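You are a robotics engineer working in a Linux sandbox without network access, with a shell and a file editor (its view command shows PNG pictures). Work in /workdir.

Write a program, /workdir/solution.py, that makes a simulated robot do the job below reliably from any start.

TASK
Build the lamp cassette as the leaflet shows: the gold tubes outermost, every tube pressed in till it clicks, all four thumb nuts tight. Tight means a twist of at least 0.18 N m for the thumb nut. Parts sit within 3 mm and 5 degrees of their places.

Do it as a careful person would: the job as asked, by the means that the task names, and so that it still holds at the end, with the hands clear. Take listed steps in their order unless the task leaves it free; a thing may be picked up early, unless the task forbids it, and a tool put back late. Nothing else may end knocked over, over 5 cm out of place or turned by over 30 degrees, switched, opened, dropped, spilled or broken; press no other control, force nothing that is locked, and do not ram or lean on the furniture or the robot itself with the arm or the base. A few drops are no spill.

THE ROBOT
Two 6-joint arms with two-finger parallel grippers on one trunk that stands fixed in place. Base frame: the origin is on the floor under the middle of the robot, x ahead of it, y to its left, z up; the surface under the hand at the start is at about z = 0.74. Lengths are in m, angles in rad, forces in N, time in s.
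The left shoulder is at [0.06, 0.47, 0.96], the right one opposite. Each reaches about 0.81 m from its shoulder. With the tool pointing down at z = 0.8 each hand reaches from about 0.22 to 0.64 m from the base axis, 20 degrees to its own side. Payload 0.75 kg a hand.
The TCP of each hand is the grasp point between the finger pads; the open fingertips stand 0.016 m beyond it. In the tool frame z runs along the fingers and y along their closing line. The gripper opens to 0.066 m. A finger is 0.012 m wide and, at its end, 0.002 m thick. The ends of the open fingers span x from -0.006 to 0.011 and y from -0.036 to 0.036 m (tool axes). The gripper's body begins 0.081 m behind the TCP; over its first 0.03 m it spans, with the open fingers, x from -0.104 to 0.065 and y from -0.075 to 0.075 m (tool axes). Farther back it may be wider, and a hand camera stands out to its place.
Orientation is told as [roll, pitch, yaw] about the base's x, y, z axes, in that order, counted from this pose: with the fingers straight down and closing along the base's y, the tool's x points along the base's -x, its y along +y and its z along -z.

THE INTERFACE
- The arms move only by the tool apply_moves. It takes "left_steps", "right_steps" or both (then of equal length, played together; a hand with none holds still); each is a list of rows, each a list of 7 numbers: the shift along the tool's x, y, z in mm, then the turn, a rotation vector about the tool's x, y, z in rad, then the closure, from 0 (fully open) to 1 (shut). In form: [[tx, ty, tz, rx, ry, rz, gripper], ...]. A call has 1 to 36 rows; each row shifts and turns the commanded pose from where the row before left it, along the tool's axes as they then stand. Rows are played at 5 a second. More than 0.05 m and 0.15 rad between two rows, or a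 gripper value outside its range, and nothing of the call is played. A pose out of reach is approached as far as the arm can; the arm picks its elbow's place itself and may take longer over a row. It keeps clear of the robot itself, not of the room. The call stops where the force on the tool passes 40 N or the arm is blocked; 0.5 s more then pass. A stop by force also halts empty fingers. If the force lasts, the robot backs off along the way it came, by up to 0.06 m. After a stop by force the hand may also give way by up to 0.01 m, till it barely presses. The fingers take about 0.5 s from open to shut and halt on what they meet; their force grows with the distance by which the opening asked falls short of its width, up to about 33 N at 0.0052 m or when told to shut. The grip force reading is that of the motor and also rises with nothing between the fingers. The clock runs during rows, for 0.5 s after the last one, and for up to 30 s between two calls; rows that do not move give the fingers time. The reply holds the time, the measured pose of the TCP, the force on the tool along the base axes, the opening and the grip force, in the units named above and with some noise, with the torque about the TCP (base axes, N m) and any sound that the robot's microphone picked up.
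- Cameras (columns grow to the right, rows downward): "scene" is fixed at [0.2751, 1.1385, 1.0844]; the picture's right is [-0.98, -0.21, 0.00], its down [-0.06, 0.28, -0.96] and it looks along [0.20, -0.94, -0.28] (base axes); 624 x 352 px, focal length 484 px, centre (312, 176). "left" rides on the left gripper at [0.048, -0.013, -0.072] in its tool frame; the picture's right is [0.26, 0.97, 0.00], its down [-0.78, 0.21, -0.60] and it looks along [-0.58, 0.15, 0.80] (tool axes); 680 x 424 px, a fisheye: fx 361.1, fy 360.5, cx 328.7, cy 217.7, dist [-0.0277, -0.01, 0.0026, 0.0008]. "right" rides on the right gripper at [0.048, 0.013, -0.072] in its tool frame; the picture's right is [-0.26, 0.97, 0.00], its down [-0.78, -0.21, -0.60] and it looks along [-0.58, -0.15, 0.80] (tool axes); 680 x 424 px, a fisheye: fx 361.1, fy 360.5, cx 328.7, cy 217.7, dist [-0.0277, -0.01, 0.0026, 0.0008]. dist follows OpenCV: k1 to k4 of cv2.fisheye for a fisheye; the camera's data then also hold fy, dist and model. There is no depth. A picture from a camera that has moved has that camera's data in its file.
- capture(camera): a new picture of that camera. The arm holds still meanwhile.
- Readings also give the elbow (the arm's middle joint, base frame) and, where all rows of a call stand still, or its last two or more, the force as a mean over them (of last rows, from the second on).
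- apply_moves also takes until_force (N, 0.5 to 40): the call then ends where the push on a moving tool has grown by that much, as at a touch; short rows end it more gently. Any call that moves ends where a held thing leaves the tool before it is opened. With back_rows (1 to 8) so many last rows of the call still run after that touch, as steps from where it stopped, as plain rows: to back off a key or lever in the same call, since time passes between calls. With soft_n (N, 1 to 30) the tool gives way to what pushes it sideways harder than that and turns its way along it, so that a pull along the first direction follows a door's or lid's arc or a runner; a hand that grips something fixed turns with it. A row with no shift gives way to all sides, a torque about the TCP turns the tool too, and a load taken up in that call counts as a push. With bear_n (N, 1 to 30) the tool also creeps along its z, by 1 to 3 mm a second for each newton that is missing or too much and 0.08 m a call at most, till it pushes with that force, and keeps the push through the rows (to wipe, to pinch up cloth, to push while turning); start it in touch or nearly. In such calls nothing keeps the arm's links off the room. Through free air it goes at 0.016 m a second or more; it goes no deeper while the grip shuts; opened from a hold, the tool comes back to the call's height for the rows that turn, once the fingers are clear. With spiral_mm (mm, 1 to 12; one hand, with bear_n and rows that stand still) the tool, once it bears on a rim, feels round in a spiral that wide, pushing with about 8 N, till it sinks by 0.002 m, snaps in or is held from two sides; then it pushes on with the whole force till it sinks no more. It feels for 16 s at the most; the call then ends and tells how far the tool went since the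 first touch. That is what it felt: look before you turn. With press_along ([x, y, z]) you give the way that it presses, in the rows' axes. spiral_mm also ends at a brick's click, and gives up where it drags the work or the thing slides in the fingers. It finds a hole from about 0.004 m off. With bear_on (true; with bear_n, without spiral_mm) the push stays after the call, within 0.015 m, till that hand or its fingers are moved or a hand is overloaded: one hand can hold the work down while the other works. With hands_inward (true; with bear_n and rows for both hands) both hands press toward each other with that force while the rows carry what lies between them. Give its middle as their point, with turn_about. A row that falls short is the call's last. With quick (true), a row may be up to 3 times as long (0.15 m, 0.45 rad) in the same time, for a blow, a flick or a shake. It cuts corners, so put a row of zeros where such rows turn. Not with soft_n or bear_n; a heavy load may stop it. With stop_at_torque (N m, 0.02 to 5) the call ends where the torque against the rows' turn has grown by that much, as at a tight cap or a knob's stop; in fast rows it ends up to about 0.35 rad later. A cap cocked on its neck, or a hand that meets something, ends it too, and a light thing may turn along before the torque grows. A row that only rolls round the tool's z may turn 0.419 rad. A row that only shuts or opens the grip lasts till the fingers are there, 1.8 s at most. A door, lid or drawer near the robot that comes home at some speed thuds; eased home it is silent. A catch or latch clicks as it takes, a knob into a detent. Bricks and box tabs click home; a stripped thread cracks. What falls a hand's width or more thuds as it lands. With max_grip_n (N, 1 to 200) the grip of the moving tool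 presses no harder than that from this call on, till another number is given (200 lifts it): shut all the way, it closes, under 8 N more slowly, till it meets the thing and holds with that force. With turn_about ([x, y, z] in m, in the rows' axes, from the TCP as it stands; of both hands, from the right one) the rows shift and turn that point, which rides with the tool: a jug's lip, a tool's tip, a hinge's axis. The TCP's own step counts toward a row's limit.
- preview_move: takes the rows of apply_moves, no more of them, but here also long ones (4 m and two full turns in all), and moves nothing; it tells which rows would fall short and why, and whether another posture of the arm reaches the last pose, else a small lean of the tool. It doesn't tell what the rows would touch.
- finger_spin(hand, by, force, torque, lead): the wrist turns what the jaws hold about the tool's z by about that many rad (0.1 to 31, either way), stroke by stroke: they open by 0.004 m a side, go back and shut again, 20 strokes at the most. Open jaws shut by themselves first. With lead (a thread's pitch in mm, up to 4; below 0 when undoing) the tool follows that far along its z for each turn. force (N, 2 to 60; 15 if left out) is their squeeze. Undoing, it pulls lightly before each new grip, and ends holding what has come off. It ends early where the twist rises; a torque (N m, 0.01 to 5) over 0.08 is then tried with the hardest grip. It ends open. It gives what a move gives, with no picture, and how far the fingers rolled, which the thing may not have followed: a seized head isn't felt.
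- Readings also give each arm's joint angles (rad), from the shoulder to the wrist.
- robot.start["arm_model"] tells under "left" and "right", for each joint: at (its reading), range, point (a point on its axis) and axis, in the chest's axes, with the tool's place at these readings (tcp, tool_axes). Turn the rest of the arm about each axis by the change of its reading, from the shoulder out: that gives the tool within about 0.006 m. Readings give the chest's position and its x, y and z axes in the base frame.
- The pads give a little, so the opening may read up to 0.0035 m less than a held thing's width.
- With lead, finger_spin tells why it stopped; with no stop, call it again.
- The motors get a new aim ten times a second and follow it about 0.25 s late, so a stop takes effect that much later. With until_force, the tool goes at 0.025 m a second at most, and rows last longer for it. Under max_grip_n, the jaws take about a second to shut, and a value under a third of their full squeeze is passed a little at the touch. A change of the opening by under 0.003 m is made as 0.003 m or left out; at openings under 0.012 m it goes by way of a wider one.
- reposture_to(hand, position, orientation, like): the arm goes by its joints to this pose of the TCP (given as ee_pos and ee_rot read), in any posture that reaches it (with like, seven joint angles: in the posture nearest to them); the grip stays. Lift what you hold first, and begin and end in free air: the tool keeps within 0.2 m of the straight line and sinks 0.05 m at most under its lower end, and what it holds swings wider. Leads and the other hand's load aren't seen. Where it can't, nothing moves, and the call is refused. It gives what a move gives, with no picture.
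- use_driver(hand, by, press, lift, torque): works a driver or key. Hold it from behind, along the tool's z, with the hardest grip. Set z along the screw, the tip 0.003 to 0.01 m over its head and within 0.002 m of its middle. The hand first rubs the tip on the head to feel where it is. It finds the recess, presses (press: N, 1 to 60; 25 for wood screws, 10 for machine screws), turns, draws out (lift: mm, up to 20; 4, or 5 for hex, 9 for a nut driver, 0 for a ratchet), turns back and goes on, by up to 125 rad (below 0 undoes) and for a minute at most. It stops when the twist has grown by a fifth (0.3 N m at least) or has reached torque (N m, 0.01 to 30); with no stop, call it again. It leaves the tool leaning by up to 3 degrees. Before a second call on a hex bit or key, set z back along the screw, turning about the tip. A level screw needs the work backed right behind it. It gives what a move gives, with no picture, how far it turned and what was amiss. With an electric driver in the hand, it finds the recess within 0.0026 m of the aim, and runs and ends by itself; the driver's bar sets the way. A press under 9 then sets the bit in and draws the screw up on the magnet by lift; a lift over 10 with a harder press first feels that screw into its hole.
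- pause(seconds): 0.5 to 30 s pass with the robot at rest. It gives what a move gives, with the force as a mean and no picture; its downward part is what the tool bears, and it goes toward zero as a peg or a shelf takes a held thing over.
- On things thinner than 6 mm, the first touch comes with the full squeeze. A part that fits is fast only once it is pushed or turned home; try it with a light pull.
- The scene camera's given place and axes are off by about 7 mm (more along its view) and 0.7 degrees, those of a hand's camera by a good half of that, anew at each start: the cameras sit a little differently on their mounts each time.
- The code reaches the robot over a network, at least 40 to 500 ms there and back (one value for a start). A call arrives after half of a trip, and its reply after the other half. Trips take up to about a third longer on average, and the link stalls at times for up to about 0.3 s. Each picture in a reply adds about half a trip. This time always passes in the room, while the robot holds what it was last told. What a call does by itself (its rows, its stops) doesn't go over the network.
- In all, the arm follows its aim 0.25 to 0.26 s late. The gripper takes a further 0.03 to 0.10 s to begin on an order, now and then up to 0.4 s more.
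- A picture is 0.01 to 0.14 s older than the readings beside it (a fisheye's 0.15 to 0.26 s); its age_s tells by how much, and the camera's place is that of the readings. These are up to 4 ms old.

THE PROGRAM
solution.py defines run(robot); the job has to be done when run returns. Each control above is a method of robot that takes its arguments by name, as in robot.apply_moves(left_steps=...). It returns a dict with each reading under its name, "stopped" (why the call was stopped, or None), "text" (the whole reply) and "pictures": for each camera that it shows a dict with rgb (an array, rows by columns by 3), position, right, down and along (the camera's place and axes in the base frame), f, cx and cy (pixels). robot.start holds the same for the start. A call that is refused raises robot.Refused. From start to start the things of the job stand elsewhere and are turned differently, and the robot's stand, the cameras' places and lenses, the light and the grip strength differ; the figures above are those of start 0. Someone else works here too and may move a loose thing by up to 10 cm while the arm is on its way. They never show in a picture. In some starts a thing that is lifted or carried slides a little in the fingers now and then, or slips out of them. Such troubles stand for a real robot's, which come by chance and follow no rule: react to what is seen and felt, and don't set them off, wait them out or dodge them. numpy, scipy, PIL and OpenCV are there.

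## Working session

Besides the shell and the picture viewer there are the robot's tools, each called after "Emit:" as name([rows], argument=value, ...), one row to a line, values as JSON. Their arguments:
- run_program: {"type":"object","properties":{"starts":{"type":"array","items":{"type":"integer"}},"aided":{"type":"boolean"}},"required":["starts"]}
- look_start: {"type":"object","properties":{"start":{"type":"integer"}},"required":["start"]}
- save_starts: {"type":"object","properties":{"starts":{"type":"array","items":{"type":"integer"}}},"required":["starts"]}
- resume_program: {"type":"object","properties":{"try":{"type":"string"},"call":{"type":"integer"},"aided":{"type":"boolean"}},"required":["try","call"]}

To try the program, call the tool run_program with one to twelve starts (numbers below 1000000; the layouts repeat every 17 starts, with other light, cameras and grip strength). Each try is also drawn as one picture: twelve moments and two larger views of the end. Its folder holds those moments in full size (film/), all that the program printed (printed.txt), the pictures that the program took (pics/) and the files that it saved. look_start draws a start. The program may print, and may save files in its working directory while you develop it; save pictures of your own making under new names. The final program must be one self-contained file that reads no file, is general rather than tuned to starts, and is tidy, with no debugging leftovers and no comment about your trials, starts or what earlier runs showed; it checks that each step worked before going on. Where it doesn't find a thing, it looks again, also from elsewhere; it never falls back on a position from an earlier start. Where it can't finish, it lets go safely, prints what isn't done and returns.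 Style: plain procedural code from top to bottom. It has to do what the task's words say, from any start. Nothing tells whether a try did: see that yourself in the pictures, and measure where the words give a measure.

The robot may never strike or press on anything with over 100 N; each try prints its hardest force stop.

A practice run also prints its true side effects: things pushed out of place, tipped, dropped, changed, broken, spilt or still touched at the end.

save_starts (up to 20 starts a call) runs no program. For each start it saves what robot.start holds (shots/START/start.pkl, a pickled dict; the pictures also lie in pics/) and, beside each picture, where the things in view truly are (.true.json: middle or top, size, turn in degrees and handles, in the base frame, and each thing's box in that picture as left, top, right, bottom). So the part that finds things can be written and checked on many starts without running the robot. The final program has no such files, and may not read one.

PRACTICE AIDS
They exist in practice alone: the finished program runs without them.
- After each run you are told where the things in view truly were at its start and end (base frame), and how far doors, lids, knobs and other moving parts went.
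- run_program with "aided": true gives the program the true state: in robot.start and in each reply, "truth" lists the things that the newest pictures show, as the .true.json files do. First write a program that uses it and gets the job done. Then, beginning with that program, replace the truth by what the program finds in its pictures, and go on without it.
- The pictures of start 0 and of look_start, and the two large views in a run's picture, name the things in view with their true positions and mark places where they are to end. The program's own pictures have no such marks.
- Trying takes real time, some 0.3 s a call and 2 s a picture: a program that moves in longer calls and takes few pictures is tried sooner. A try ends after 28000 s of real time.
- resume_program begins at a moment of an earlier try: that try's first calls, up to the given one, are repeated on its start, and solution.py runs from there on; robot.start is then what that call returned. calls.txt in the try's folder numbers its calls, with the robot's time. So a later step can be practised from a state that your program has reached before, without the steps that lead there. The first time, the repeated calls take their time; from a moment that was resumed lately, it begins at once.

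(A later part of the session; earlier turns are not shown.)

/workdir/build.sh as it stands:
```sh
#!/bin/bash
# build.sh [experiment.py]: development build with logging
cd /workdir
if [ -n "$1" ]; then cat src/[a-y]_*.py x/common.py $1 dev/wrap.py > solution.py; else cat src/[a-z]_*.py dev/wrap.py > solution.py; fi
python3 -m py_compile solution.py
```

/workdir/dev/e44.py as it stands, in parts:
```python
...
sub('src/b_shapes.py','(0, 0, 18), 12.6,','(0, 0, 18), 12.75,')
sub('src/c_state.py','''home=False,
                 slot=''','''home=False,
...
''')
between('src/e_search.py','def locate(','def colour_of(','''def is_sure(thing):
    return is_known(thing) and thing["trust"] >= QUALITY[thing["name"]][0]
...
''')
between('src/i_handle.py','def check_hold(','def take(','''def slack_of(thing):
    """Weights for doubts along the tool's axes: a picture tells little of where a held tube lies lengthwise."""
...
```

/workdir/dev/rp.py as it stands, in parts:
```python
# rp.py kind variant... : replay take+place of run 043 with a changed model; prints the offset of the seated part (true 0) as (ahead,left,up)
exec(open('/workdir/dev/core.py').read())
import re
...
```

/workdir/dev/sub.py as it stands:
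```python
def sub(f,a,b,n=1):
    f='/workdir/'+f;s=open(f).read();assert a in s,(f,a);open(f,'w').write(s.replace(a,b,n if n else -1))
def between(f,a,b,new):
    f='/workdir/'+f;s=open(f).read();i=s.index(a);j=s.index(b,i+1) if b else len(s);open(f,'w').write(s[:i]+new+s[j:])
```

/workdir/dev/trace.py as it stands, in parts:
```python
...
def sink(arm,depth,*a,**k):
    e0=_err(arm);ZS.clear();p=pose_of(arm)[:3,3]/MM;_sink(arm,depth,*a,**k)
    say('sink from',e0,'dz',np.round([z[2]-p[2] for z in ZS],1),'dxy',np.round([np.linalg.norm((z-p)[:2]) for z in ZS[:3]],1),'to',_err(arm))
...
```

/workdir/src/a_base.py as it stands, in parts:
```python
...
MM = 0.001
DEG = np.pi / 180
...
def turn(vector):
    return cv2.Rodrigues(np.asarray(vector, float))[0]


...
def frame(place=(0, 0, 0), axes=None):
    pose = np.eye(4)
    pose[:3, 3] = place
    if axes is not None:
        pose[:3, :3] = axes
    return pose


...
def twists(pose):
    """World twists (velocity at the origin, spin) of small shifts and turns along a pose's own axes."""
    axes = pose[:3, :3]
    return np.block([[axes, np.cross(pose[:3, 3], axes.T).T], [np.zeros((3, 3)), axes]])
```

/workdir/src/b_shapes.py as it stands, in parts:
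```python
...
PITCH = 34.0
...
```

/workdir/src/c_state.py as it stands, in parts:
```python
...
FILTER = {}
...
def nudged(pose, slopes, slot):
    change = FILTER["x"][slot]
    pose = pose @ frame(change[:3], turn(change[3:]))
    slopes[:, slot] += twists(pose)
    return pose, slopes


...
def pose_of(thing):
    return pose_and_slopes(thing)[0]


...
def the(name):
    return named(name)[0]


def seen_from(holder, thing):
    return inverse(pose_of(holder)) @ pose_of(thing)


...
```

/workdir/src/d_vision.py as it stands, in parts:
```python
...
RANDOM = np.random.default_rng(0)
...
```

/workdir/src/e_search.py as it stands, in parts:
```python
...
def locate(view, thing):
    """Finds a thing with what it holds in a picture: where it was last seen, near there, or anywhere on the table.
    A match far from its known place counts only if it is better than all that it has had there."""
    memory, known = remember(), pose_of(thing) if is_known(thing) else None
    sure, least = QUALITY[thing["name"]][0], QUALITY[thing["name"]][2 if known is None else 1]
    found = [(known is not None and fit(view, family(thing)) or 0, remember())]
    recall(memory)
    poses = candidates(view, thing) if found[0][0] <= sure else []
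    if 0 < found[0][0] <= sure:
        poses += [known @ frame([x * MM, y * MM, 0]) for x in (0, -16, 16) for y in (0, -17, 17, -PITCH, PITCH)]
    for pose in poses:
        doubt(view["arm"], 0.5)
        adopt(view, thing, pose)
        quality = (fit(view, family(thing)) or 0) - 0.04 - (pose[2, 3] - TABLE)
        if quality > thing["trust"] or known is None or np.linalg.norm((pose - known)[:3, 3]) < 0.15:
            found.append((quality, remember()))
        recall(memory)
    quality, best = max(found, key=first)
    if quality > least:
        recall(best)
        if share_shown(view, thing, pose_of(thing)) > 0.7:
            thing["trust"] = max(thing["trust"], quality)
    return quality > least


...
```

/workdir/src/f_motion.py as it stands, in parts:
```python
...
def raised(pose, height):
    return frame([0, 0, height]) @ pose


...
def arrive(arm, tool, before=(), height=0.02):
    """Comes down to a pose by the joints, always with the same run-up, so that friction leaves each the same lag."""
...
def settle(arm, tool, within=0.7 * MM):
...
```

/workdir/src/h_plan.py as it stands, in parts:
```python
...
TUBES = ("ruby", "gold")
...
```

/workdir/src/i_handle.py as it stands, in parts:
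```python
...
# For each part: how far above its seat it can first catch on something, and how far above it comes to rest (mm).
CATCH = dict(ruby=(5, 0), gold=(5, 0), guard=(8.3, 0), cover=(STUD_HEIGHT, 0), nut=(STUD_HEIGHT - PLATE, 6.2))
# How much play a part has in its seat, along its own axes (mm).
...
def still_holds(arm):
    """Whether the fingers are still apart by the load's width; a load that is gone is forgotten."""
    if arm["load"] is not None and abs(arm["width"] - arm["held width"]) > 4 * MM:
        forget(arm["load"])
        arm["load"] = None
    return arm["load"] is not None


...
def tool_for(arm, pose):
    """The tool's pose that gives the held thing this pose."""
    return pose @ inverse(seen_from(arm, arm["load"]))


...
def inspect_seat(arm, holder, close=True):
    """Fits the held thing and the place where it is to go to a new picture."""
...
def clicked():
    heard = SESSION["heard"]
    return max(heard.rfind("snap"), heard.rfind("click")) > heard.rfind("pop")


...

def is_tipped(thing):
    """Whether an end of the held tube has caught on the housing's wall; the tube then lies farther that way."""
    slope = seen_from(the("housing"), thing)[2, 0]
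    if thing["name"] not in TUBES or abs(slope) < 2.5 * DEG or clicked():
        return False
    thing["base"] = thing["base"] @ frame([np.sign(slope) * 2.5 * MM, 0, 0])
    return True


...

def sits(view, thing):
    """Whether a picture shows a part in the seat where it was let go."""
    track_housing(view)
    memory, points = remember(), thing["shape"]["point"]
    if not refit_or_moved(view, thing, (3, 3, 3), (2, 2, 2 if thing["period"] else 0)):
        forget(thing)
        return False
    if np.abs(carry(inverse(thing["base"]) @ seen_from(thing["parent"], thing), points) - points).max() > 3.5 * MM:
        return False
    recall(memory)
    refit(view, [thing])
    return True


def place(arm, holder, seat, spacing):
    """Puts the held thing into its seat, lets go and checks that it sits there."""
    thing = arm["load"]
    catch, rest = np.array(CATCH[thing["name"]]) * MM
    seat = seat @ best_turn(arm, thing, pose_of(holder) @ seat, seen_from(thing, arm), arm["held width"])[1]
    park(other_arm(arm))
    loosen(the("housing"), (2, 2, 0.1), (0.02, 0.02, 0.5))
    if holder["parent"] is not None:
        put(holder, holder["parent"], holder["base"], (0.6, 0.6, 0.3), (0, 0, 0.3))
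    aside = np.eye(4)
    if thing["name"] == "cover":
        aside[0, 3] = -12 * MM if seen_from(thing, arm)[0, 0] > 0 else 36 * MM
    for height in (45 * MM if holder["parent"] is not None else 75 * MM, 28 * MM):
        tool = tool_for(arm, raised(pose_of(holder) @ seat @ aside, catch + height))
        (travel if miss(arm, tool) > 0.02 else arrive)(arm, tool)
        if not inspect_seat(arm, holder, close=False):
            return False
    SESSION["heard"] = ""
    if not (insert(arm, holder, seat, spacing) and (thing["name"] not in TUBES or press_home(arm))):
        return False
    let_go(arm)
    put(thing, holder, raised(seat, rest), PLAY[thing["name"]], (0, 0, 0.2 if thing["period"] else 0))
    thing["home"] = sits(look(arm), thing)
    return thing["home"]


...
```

```bash
cd /workdir; cat > dev/e45.py <<'E'
import sys; sys.path.insert(0,'/workdir/dev')
from sub import *
sub('src/c_state.py','''    change = FILTER["x"][slot]
    pose = pose @ frame(change[:3], turn(change[3:]))
    slopes[:, slot] += twists(pose)
    return pose, slopes
''','''    change = FILTER["x"][slot]
    slopes[:, slot] += twists(pose)
    return pose @ frame(change[:3], turn(change[3:])), slopes
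''')
sub('src/i_handle.py','CATCH = dict(ruby=(5, 0), gold=(5, 0),','CATCH = dict(ruby=(26, 0), gold=(26, 0),')
between('src/i_handle.py','def is_tipped','def sits','''def is_tipped(tube):
    """Whether an end of the held tube has caught on the housing's wall; the tube then lies farther that way."""
    slope = seen_from(the("housing"), tube)[2, 0]
    if abs(slope) < 2.5 * DEG:
        return False
    tube["base"] = tube["base"] @ frame([np.sign(slope) * 2.5 * MM, 0, 0])
    return True


def insert(arm, holder, seat, spacing):
    """Brings the held thing down onto its seat; where it catches, it tries again a little to the side."""
    thing = arm["load"]
    catch, rest = np.array(CATCH[thing["name"]]) * MM

    def height():
        return (seen_from(holder, thing) - seat)[2, 3] - rest

    for _ in range(2):
        arrived = settle(arm, tool_for(arm, raised(pose_of(holder) @ seat, catch + 7 * MM)), 1.5 * MM)
        if not (inspect_seat(arm, holder) and arrived):
            return False
    for attempt, angle in enumerate(RANDOM.uniform(0, 6.3) + 2.4 * np.arange(7)):
        aside = frame(spacing * np.sqrt(attempt) * np.array([np.cos(angle), np.sin(angle), 0]))
        arrive(arm, tool_for(arm, raised(pose_of(holder) @ seat @ aside, catch + 0.7 * MM)))
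        if thing["name"] in TUBES:
            sink(arm, 7 * MM)
            if not inspect_seat(arm, holder) or is_tipped(thing):
                return False
        sink(arm, height() + 2.3 * MM)
        if not still_holds(arm):
            return False
        if clicked() or height() < 3.5 * MM:
            return clicked() or inspect_seat(arm, holder) and height() < 3.5 * MM
    return False


''')
sub('src/i_handle.py','''    for height in (45 * MM if holder["parent"] is not None else 75 * MM, 28 * MM):
        tool = tool_for(arm, raised(pose_of(holder) @ seat @ aside, catch + height))
''','''    for height in (catch + 45 * MM if holder["parent"] is not None else 83 * MM, catch + 28 * MM):
        tool = tool_for(arm, raised(pose_of(holder) @ seat @ aside, height))
''')
sub('src/e_search.py','''    if 0 < found[0][0] <= sure:
        poses += [known @ frame([x * MM, y * MM, 0]) for x in (0, -16, 16) for y in (0, -17, 17, -PITCH, PITCH)]
''','''    if 0 < found[0][0] <= sure:
        poses += [known @ frame([x * MM, y * MM, 0]) for x in (0, -16, 16) for y in (0, -17, 17, -PITCH, PITCH)]
    elif 0 < found[0][0] < 0.85:
        poses.append(known)
''')
E
python3 dev/e45.py; cat dev/rp.py; cat dev/sum.py; ls runs | tail -14
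```

```text
# rp.py kind variant... : replay take+place of run 043 with a changed model; prints the offset of the seated part (true 0) as (ahead,left,up)
exec(open('/workdir/dev/core.py').read())
import re
np.set_printoptions(precision=2)
kind=sys.argv[1];V=dict(take=(0.8,0.3,0.8),hold=(0.15,0.05,0.15),moved=(3,0.2,3),R=12.6,top=12.6,ring=4.5,bore=3.1,low=7.5,H=18,slid=1,SH=STUD_HEIGHT)
for a in sys.argv[2:]: k,v=a.split('=');V[k]=eval(v)
def nut_shape():
    H=V['H'];k=[rod((0,0,V['low']),(0,0,H),V['R'],'black',24)] if V['top']==V['R'] else [rod((0,0,V['low']),(0,0,H-0.6),V['R'],'black',24),rod((0,0,H-0.6),(0,0,H),V['top'],'black',24)]
    return shape(k+[rod((0,0,0),(0,0,V['low']),7,'brass'),rod((0,0,H-.1),(0,0,H+.05),V['ring'],'brass'),rod((0,0,H-.1),(0,0,H+.1),V['bore'],'bore')])
def check_hold(view):
    arm=view['arm'];loosen(arm['load'],V['hold'],(0.1,0.3,0.1),pose_of(arm));refit_or_moved(view,arm['load'],V['moved'],(1,6,1),pose_of(arm));return True
def track_housing(view): may_have_slid(the('housing'),V['slid']);refit(view,family(the('housing')))
def look(arm): return at(CURI)
out=[]
for run in sorted(glob.glob('runs/043*')):
    T=open(run+'/printed.txt').read();name=run.split('/')[-1]
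    for blk in re.split(r'\[\d+ t=\d+\] checkpoint ',T)[1:]:
        ck=int(blk.split()[0]);m=re.search(r"install \['(\w+)', '[a-z]+(\d+)'\]",blk)
        if not m or m.group(1) not in kind.split(',') or '] shove' in blk or len(re.findall(r'\] take ',blk))!=1: continue
        tk=re.search(r'\[(\d+) t=\d+\] take [a-z]+(\d+) True',blk);ins=[int(x) for x in re.findall(r'\[(\d+) t=\d+\] inspect_seat',blk)]
        sinks=[int(x) for x in re.findall(r'\[(\d+) t=\d+\] sink from',blk)]
        if len(re.findall(r'\] place ',blk))!=1 or not sinks: continue
        load(name,ck);th=THINGS[int(tk.group(2))];holder=THINGS[int(m.group(2))];it=int(tk.group(1))
        for n in named('nut'): n['shape']=nut_shape()
        pre=[int(x) for x in re.findall(r'<(\d+)>',blk) if int(x)<it];arm=ARMS[G[it][2][1]['camera']];may_have_slid(root_of(th),5)
        for i in pre[-2:]: v=at(i);fit_fingers(v);spot(v,th)
        k=next(i for i in range(pre[-1],it) if G[i][2][0]=='apply_moves' and G[i][2][1][arm['name']+'_steps'][0][6]==1)
        note([x[1] for x in G[:k] if 'left_ee_pos' in x[1]][-1]);rel=seen_from(th,arm)
        lean=np.round(np.degrees(np.arcsin(pose_of(arm)[2,0]))/5)*5
        if th['name']=='nut': g=grip_at(np.multiply(GRIPS['nut'][0],MM),0,-lean*DEG);g=frame(axes=rot_z(heading(rel)-heading(g)))@g
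        else:
            g=min([frame(axes=rot_z(y)@turn([r*DEG,0,0]))@grip_at(np.zeros(3),0,l*DEG) for y in(0,np.pi) for r in range(-30,31,10) for l in range(-30,41,5)],key=lambda g:np.linalg.norm(turn_of(inverse(g)@rel)))
        off=seen_from(arm,th)@g;put(th,arm,frame(off[:3,3]*[1,0,1],rot_y(turn_of(off)[1]))@inverse(g));loosen(th,V['take'],(0.7,1,0.7),pose_of(arm))
        v=at(it);arm.update({'load':th,'held width':arm['width']});check_hold(v)
        loosen(the('housing'),(2,2,0.1),(0.02,0.02,0.5))
        if holder['parent'] is not None: put(holder,holder['parent'],holder['base'],(0.6,0.6,0.3),(0,0,0.3))
        for j,CURI in enumerate([i for i in ins if i<sinks[0]]): inspect_seat(arm,holder,close=j>1)
        note(G[sinks[-1]][1]);p=seen_from(holder,th)[:3,3]/MM
        e=p-([HOLE_X,np.sign(p[1])*STUD_Y,PLATE+6.2] if th['name']=='nut' else [0,(np.round(p[1]/PITCH+2.5)-2.5)*PITCH,TUBE_IN_CLIPS])
        tool=pose_of(arm);R=rot_z(-np.arctan2(-tool[1,0],-tool[0,0]))@pose_of(holder)[:3,:3];out.append(np.r_[R@e,len(sinks),-lean,(seen_from(arm,th)@g)[[0,2],3]/MM-off[[0,2],3]/MM])
v=np.array(out);print(sys.argv[1:],len(v),'mean',v.mean(0),'sd',v.std(0))
if os.environ.get('ALL'): print(v.round(1).T)
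# sum.py runs...: one block per run: step starts, troubles, end
import sys,re,glob
for run in sorted(sum([glob.glob('/workdir/runs/'+a+'*') for a in sys.argv[1:]],[])):
    L=open(run+'/trace.txt').read().split('\n');n=lambda l:re.match(r'\s*\[(\d+)',l).group(1)
    print('==',run.split('/')[-1],' '.join(n(l) for l in L if '=====' in l),'|',[l for l in L if l.startswith('calls')])
    ev=[]
    for l in L:
        if l.startswith('   <'): continue
        if re.search(r'\] (take|place) \S+ False|\] forget|\] tighten False',l): ev.append(n(l)+':'+' '.join(l.split('] ')[1].split()[:2]))
        elif 'passed its limit' in l: ev.append(n(l)+':FORCE')
        elif 'REFUSED' in l: ev.append(n(l)+':refused')
        elif re.match(r'   \[',l) and not re.search('heard: snap$|torque against',l): ev.append(n(l)+':"'+l.split('] ',1)[1][:60]+'"')
        elif '] stroke' in l: ev.append(n(l)+':S%.0f'%sum(float(x)**2 for x in re.search(r'\[([-\d., ]+)\] tips',l).group(1).split(','))**.5)
    print('   ',' '.join(ev)[:900]);print('   ',[l[:150] for l in L if 'lamp cassette' in l or 'Error' in l])
043_start117
043_start118
044_start117
044_start119
044_start120
044_start122
044_start123
044_start127
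044_start128
044_start129
044_start130
044_start131
044_start132
044_start133
```

```bash
cd /workdir; ./build.sh; python3 dev/sum.py 044; grep -n -E "stroke|blocked|shove|passed its" runs/044_start131/trace.txt | cut -c1-330 | head -60; cat dev/s2.py
```

```text
== 044_start117 0 38 51 54 131 174 219 264 309 355 430 480 528 597 654 699 746 841 937 1029 | ['calls 1148 pictures 190 real 2056 cpu 58']
    47:S18 84:place ruby16 102:place ruby16 379:S22 388:FORCE 388:S3 397:S18 552:S20 561:S26 819:"stopped in row 3 (left hand): the torque grew by the amount " 911:"stopped in row 3 (right hand): the torque grew by the amount" 1012:"stopped in row 3 (left hand): the torque grew by the amount " 1038:S25 1047:S21 1120:"stopped in row 4 (right hand): the torque grew by the amount"
    ['The lamp cassette is built.']
== 044_start119 0 38 116 119 163 207 251 300 346 388 442 491 589 660 703 746 789 872 987 1071 | ['calls 1193 pictures 194 real 1900 cpu 56']
    102:S21 112:S19 161:"heard: pop" 397:forget guard2 397:take guard2 504:take cover5 516:take cover5 528:take cover5 540:take cover5 855:"stopped in row 3 (left hand): the torque grew by the amount " 964:"stopped in row 3 (right hand): the torque grew by the amount" 1054:"stopped in row 2 (left hand): the torque grew by the amount " 1080:S22 1089:S26 1168:"stopped in row 3 (right hand): the torque grew by the amount"
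    ['The lamp cassette is built.']
== 044_start120 0 76 125 128 169 211 252 310 356 427 508 556 679 724 769 862 934 1020 1108 1207 | ['calls 1346 pictures 221 real 2317 cpu 74']
    112:S18 121:S15 282:place ruby11 386:place gold12 400:place gold12 432:forget guard2 432:take guard2 458:S23 467:S29 476:S21 626:place cover5 792:FORCE 792:S4 801:S27 810:S21 819:S23 828:S20 885:S26 894:S18 1000:"stopped in row 3 (left hand): the torque grew by the amount " 1088:"stopped in row 3 (left hand): the torque grew by the amount " 1190:"stopped in row 3 (right hand): the torque grew by the amount" 1216:S21 1225:S21 1310:"stopped in row 3 (right hand): the torque grew by the amount"
    ['The lamp cassette is built.']
== 044_start122 0 38 60 63 108 153 199 245 287 361 529 578 632 678 721 766 815 913 1023 1131 | ['calls 1235 pictures 187 real 1845 cpu 54']
    47:S21 56:S18 317:place gold12 329:place gold12 385:S29 394:S18 460:place guard2 891:"stopped in row 3 (left hand): the torque grew by the amount " 995:"stopped in row 3 (left hand): the torque grew by the amount " 1106:"stopped in row 3 (right hand): the torque grew by the amount" 1211:"stopped in row 3 (right hand): the torque grew by the amount"
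    ['The lamp cassette is built.']
== 044_start123 0 38 60 63 109 155 201 244 291 333 722 772 1299 1345 1391 1474 1547 1632 1724 1816 | ['calls 1935 pictures 251 real 2856 cpu 111']
    47:S21 56:S13 359:S22 368:S21 433:place guard2 477:place guard2 539:place guard2 597:place guard2 606:S19 671:place guard2 835:place cover5 884:place cover5 933:place cover5 977:place cover5 1026:place cover5 1073:place cover5 1119:place cover5 1196:place cover5 1242:place cover5 1499:S29 1508:S25 1615:"stopped in row 3 (left hand): the torque grew by the amount " 1702:"stopped in row 3 (left hand): the torque grew by the amount " 1794:"stopped in row 3 (left hand): the torque grew by the amount " 1824:S23 1833:S22 1914:"stopped in row 3 (right hand): the torque grew by the amount"
    ['The lamp cassette is built.']
== 044_start127 0 38 106 109 151 197 243 321 382 428 562 610 657 701 746 788 859 946 1035 1126 | ['calls 1243 pictures 205 real 1903 cpu 51']
    102:S19 275:place ruby11 289:place ruby11 351:place gold15 452:FORCE 452:S2 461:FORCE 461:S2 470:FORCE 470:S2 479:FORCE 479:S3 488:S21 811:S25 820:S23 929:"stopped in row 3 (left hand): the torque grew by the amount " 1016:"stopped in row 3 (left hand): the torque grew by the amount " 1109:"stopped in row 2 (right hand): the torque grew by the amount" 1135:S19 1144:S18 1221:"stopped in row 3 (right hand): the torque grew by the amount"
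    ['The lamp cassette is built.']
== 044_start128 0 38 90 93 134 180 528 570 614 658 723 790 840 899 941 984 1027 1118 1221 1318 | ['calls 1444 pictures 253 real 2645 cpu 63']
    73:S22 82:S22 210:place ruby16 224:place ruby16 242:place ruby16 258:place ruby16 273:place ruby16 285:place ruby16 303:place ruby16 347:place ruby16 361:place ruby16 379:place ruby16 395:place ruby16 412:place ruby16 432:place ruby16 444:place ruby16 485:place ruby16 499:place ruby16 682:S27 691:S21 747:S25 1095:"stopped in row 3 (left hand): the torque grew by the amount " 1192:"stopped in row 4 (left hand): the torque grew by the amount " 1293:"stopped in row 3 (right hand): the torque grew by the amount" 1327:S20 1336:S18 1417:"stopped in row 3 (right hand): the torque grew by the amount"
    ['The lamp cassette is built.']
== 044_start129 0 38 60 63 140 183 226 272 313 359 777 849 924 968 1011 1066 1113 1200 1295 1390 | ['calls 1517 pictures 205 real 2410 cpu 71']
    47:S28 56:S11 95:place ruby13 113:place ruby13 438:place guard2 500:place guard2 561:place guard2 623:place guard2 680:place guard2 718:place guard2 1183:"stopped in row 3 (left hand): the torque grew by the amount " 1276:"stopped in row 4 (left hand): the torque grew by the amount " 1371:"stopped in row 3 (right hand): the torque grew by the amount" 1399:S14 1484:"stopped in row 3 (right hand): the torque grew by the amount"
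    ['The lamp cassette is built.']
== 044_start130 0 38 60 63 112 154 196 274 320 369 484 531 652 727 794 839 884 975 1078 1182 | ['calls 1343 pictures 211 real 2364 cpu 59']
    47:S19 56:S19 228:place ruby16 242:place ruby16 442:place guard2 555:S29 564:S20 604:place cover5 675:FORCE 675:S1 684:FORCE 684:S3 693:S28 956:"stopped in row 3 (left hand): the torque grew by the amount " 1059:"stopped in row 3 (right hand): the torque grew by the amount" 1160:"stopped in row 2 (left hand): the torque grew by the amount " 1190:S22 1199:S23 1208:S23 1217:S22 1226:S21 1235:S25 1322:"stopped in row 3 (right hand): the torque grew by the amount"
    ['The lamp cassette is built.']
== 044_start131 0 38 60 63 155 198 290 337 378 422 496 556 617 661 710 875 994 1097 1201 1300 | ['calls 1444 pictures 221 real 2321 cpu 61']
    47:S18 56:S16 93:place ruby11 109:place ruby11 123:place ruby11 234:place ruby14 246:place ruby14 260:place ruby14 446:S26 455:FORCE 455:S5 464:S23 735:"stopped in row 20 (right hand): the arm was blocked (hand on" 735:S5 744:"stopped in row 21 (right hand): the arm was blocked (hand on" 744:S1 753:"stopped in row 21 (right hand): the arm was blocked (hand on" 753:S7 762:"stopped in row 22 (right hand): the arm was blocked (hand on" 762:S4 771:"stopped in row 22 (right hand): the arm was blocked (hand on" 771:S4 780:"stopped in row 21 (right hand): the arm was blocked (hand on" 780:S2 792:S30 802:S30 811:S22 820:S25 829:S19 838:S23 898:S28 907:S24 916:S27 925:S18 934:S24 943:S19 1072:"stopped in row 3 (left hand): the torque grew by the amount " 1173:"stopped in row 3 (left hand): the torque grew by the amount " 1281:"stopped in row 3 (left hand): the torque grew by the amount " 1308:S22
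    ['The lamp cassette is built.']
== 044_start132 0 38 86 89 135 225 272 321 367 414 486 533 589 688 735 778 850 933 1022 1106 | ['calls 1210 pictures 210 real 2298 cpu 76']
    73:S20 82:S21 165:place ruby14 179:place ruby14 193:place ruby14 598:forget nut9 598:take nut9 803:S24 812:S19 916:"stopped in row 3 (left hand): the torque grew by the amount " 999:"stopped in row 3 (left hand): the torque grew by the amount " 1089:"stopped in row 3 (right hand): the torque grew by the amount" 1115:S20 1186:"stopped in row 3 (right hand): the torque grew by the amount"
    ['The lamp cassette is built.']
== 044_start133 0 38 113 116 196 239 297 362 407 470 562 662 735 817 861 905 948 1037 1128 1217 | ['calls 1391 pictures 236 real 2266 cpu 78']
    100:S17 109:S15 148:place ruby11 165:place ruby11 269:place ruby14 329:place ruby16 439:place gold15 483:"stopped in row 7 (right hand): the held thing left the tool;" 485:forget guard2 485:take guard2 511:S23 520:S23 529:S19 578:"heard: thud | stopped in row 11 (left hand): the held thing " 587:S21 596:S21 604:forget cover3 686:S27 695:S21 759:S35 768:S31 777:S21 1014:"stopped in row 3 (left hand): the torque grew by the amount " 1105:"stopped in row 3 (left hand): the torque grew by the amount " 1194:"stopped in row 3 (left hand): the torque grew by the amount " 1226:S23 1235:S21 1244:S11 1253:S20 1262:S18 1280:S33 1289:S24 1372:"stopped in row 3 (right hand): the torque grew by the amount"
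    ['The lamp cassette is built.']
20:[47 t=75] stroke left True [17.4, 3.2, 2.1] tips z 25.9 lean 30
22:[56 t=88] stroke left True [15.6, 3.4, 2.4] tips z 25.1 lean 27
24:[60 t=95] shove [-0.  -0.1 -0. ] -> (array([414.13, 155.07]), np.float64(-77.47560798348236)) true ([0.419, 0.151, 0.771], -78.0, 0)
209:[446 t=497] stroke left True [-9.0, 24.1, 5.8] tips z 19.9 lean 23
211:   [455 t=509 apply_moves] stopped in row 12 (left hand): the force on the tool passed its limit at 40 N (the readings are from after the stop); the commanded pose is now the measured one
212:[455 t=509] stroke left False [-5.1, 1.9, -0.4] tips z 19.7 lean 19
214:[464 t=523] stroke left True [-8.1, 20.9, 5.0] tips z 23.9 lean 23
216:[468 t=529] shove [0.15 0.   0.  ] -> (array([449.25,  17.97]), np.float64(-76.13163691055324)) true ([0.457, 0.012, 0.771], -76.0, 0)
324:   [735 t=833 apply_moves] stopped in row 20 (right hand): the arm was blocked (hand on something outside); the commanded pose is now the measured one
325:[735 t=833] stroke right False [-3.9, -2.7, -0.1] tips z 21.6 lean 24
327:   [744 t=847 apply_moves] stopped in row 21 (right hand): the arm was blocked (hand on something outside); the commanded pose is now the measured one
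328:[744 t=847] stroke right False [0.7, 0.7, -0.5] tips z 20.4 lean 24
330:   [753 t=860 apply_moves] stopped in row 21 (right hand): the arm was blocked (hand on something outside); the commanded pose is now the measured one
331:[753 t=860] stroke right False [5.7, 3.4, -0.9] tips z 20.8 lean 25
333:   [762 t=880 apply_moves] stopped in row 22 (right hand): the arm was blocked (hand on something outside); the commanded pose is now the measured one
334:[762 t=880] stroke right False [-3.3, -2.9, -0.3] tips z 20.4 lean 25
336:   [771 t=894 apply_moves] stopped in row 22 (right hand): the arm was blocked (hand on something outside); the commanded pose is now the measured one
337:[771 t=894] stroke right False [-3.1, -1.6, -0.6] tips z 20.4 lean 25
339:   [780 t=908 apply_moves] stopped in row 21 (right hand): the arm was blocked (hand on something outside); the commanded pose is now the measured one
340:[780 t=908] stroke right False [1.4, 1.6, -0.5] tips z 19.1 lean 25
342:[784 t=917] shove [-0.1 -0.  -0. ] -> (array([441.28,  48.88]), np.float64(-78.18774140589345)) true ([0.449, 0.047, 0.771], -79.0, 0)
344:[792 t=932] stroke right True [0.7, -29.5, 3.9] tips z 20.3 lean 25
346:[802 t=951] stroke right True [-7.1, -28.4, 4.9] tips z 21.6 lean 25
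348:[811 t=963] stroke right True [3.4, -21.4, 4.0] tips z 21.3 lean 25
350:[820 t=975] stroke right True [-1.3, -24.9, 4.1] tips z 22.8 lean 24
352:[829 t=988] stroke right True [12.2, -13.8, 1.9] tips z 23.1 lean 24
354:[838 t=1000] stroke right True [0.7, -23.0, 4.5] tips z 23.9 lean 25
356:[842 t=1008] shove [-0.06 -0.   -0.  ] -> (array([433.86,  92.53]), np.float64(-79.32033923199262)) true ([0.441, 0.092, 0.771], -80.0, 0)
378:[898 t=1084] stroke right True [16.6, -22.0, 4.1] tips z 20.9 lean 27
380:[907 t=1098] stroke right True [0.3, -23.8, 4.9] tips z 20.5 lean 26
382:[916 t=1111] stroke right True [-4.1, -26.7, 4.6] tips z 21.3 lean 25
384:[925 t=1124] stroke right True [6.8, -16.7, 3.9] tips z 18.5 lean 25
386:[934 t=1136] stroke right True [-0.8, -23.8, 4.5] tips z 19.6 lean 25
388:[943 t=1149] stroke right True [12.6, -14.0, 3.6] tips z 22.0 lean 24
390:[947 t=1157] shove [-0.07 -0.   -0.  ] -> (array([424.49, 149.44]), np.float64(-80.01667437904915)) true ([0.431, 0.15, 0.771], -81.0, 0)
467:[1308 t=1622] stroke left True [-2.9, 20.7, 6.4] tips z 26.2 lean 29
469:[1317 t=1635] stroke left True [-1.4, 21.3, 7.0] tips z 24.6 lean 30
471:[1326 t=1649] stroke left True [0.2, 18.4, 7.1] tips z 23.8 lean 32
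473:[1335 t=1663] stroke left True [-11.1, 26.6, 4.8] tips z 20.3 lean 33
475:[1340 t=1674] shove [0.3 0.  0. ] -> (array([ 478.98, -139.76]), np.float64(-78.00697073836122)) true ([0.484, -0.141, 0.771], -78.0, 0)
exec(open('/workdir/dev/core.py').read())
run,ck,hand=sys.argv[1],sys.argv[2],sys.argv[3]
load(run,ck);arm=ARMS[hand];np.set_printoptions(precision=3)
S,a,t=pickle.load(open(f'runs/{run}/snap.pkl','rb'))
for n in map(int,sys.argv[4:]):
    i=max(k for k in S if k<=n);FILTER['x']=S[i]['x'].copy();print('housing',six(S[i]['T'][0][1]).round(0))
    for j in range(n-3,n+2):
        r=G[j][1]
        if 'left_ee_pos' not in r: continue
        note(r);p=pose_of(arm)
        rows=np.array(G[j][2][1].get(hand+'_steps',[[0]*7]))
        print(j,G[j][2][0],'q',arm['q'],'tips',(carry(p,FINGERTIP*MM*UP)-[0,0,TABLE]).round(4)*1000,'z',p[:3,2].round(2),'y',p[:3,1].round(2),r[hand+'_ft_force'],rows.sum(0)[:6].round(2))
```

```bash
cd /workdir; for d in runs/*; do f=$d/trace.txt; [ -f $f ] || f=$d/printed.txt; n=$(grep -c "] take .* True" $f 2>/dev/null); k=$(grep -c "left the tool" $f 2>/dev/null); [ "${n:-0}" -gt 0 ] && echo -n "$(basename $d):$n/$k "; done; echo; grep -B6 "left the tool" runs/*/trace.txt runs/*/printed.txt 2>/dev/null | grep -E "take |left the tool|plan_part" | cut -c1-220
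```

```text
034_start16:6/0 035_start16:9/0 037_start17:16/0 037_start26:14/0 037_start29:8/0 037_start33:14/0 040_start103:14/0 040_start105:13/0 040_start106:14/1 040_start112:13/0 040_start113:13/0 040_start114:14/0 040_start116:10/1 040_start117:11/0 043_start102:15/0 043_start104:14/0 043_start107:14/0 043_start108:14/0 043_start109:15/0 043_start110:17/0 043_start111:14/0 043_start115:14/0 043_start116:15/0 043_start117:10/0 043_start118:13/0 044_start117:13/0 044_start119:15/0 044_start120:14/0 044_start122:13/0 044_start123:15/0 044_start127:15/0 044_start128:16/0 044_start129:13/0 044_start130:15/0 044_start131:13/0 044_start132:14/0 044_start133:16/2 
runs/040_start106/trace.txt-[691 t=792] plan_part cost 1.1 right cover5 lean 5 width 52 shift None
runs/040_start106/trace.txt-[705 t=814] take cover5 True width 51.4 in hand [-2.   -0.1  -0.29 -0.03 -0.55 -0.02]
runs/040_start106/trace.txt:   [706 t=818 apply_moves] heard: thud | stopped in row 9 (right hand): the held thing left the tool; the commanded pose is now the measured one
runs/040_start116/trace.txt-[489 t=771] plan_part cost 21.0 left cover3 lean 30 width 52 shift [0.   0.17 0.  ]
runs/040_start116/trace.txt:   [508 t=805 apply_moves] stopped in row 7 (left hand): the held thing left the tool; the commanded pose is now the measured one
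runs/044_start133/trace.txt-[470 t=555] plan_part cost 12.7 right guard2 lean 5 width 11 shift [-0.   -0.14 -0.  ]
runs/044_start133/trace.txt:   [483 t=575 apply_moves] stopped in row 7 (right hand): the held thing left the tool; the commanded pose is now the measured one
runs/044_start133/trace.txt-[562 t=687] plan_part cost 14.7 left cover3 lean -15 width 52 shift [0.   0.14 0.  ]
runs/044_start133/trace.txt-[577 t=710] take cover3 True width 51.4 in hand [-0.46  0.16 -1.02 -0.35 -1.14 -0.07]
runs/044_start133/trace.txt:   [578 t=713 apply_moves] heard: thud | stopped in row 11 (left hand): the held thing left the tool; the commanded pose is now the measured one
runs/040_start106/printed.txt-[691 t=792] plan_part cost 1.1 right cover5 lean 5 width 52 shift None
runs/040_start106/printed.txt-[705 t=814] take cover5 True width 51.4 in hand [-2.   -0.1  -0.29 -0.03 -0.55 -0.02]
runs/040_start106/printed.txt:   [706 t=818 apply_moves] heard: thud | stopped in row 9 (right hand): the held thing left the tool; the commanded pose is now the measured one
runs/040_start116/printed.txt-[489 t=771] plan_part cost 21.0 left cover3 lean 30 width 52 shift [0.   0.17 0.  ]
runs/040_start116/printed.txt:   [508 t=805 apply_moves] stopped in row 7 (left hand): the held thing left the tool; the commanded pose is now the measured one
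```

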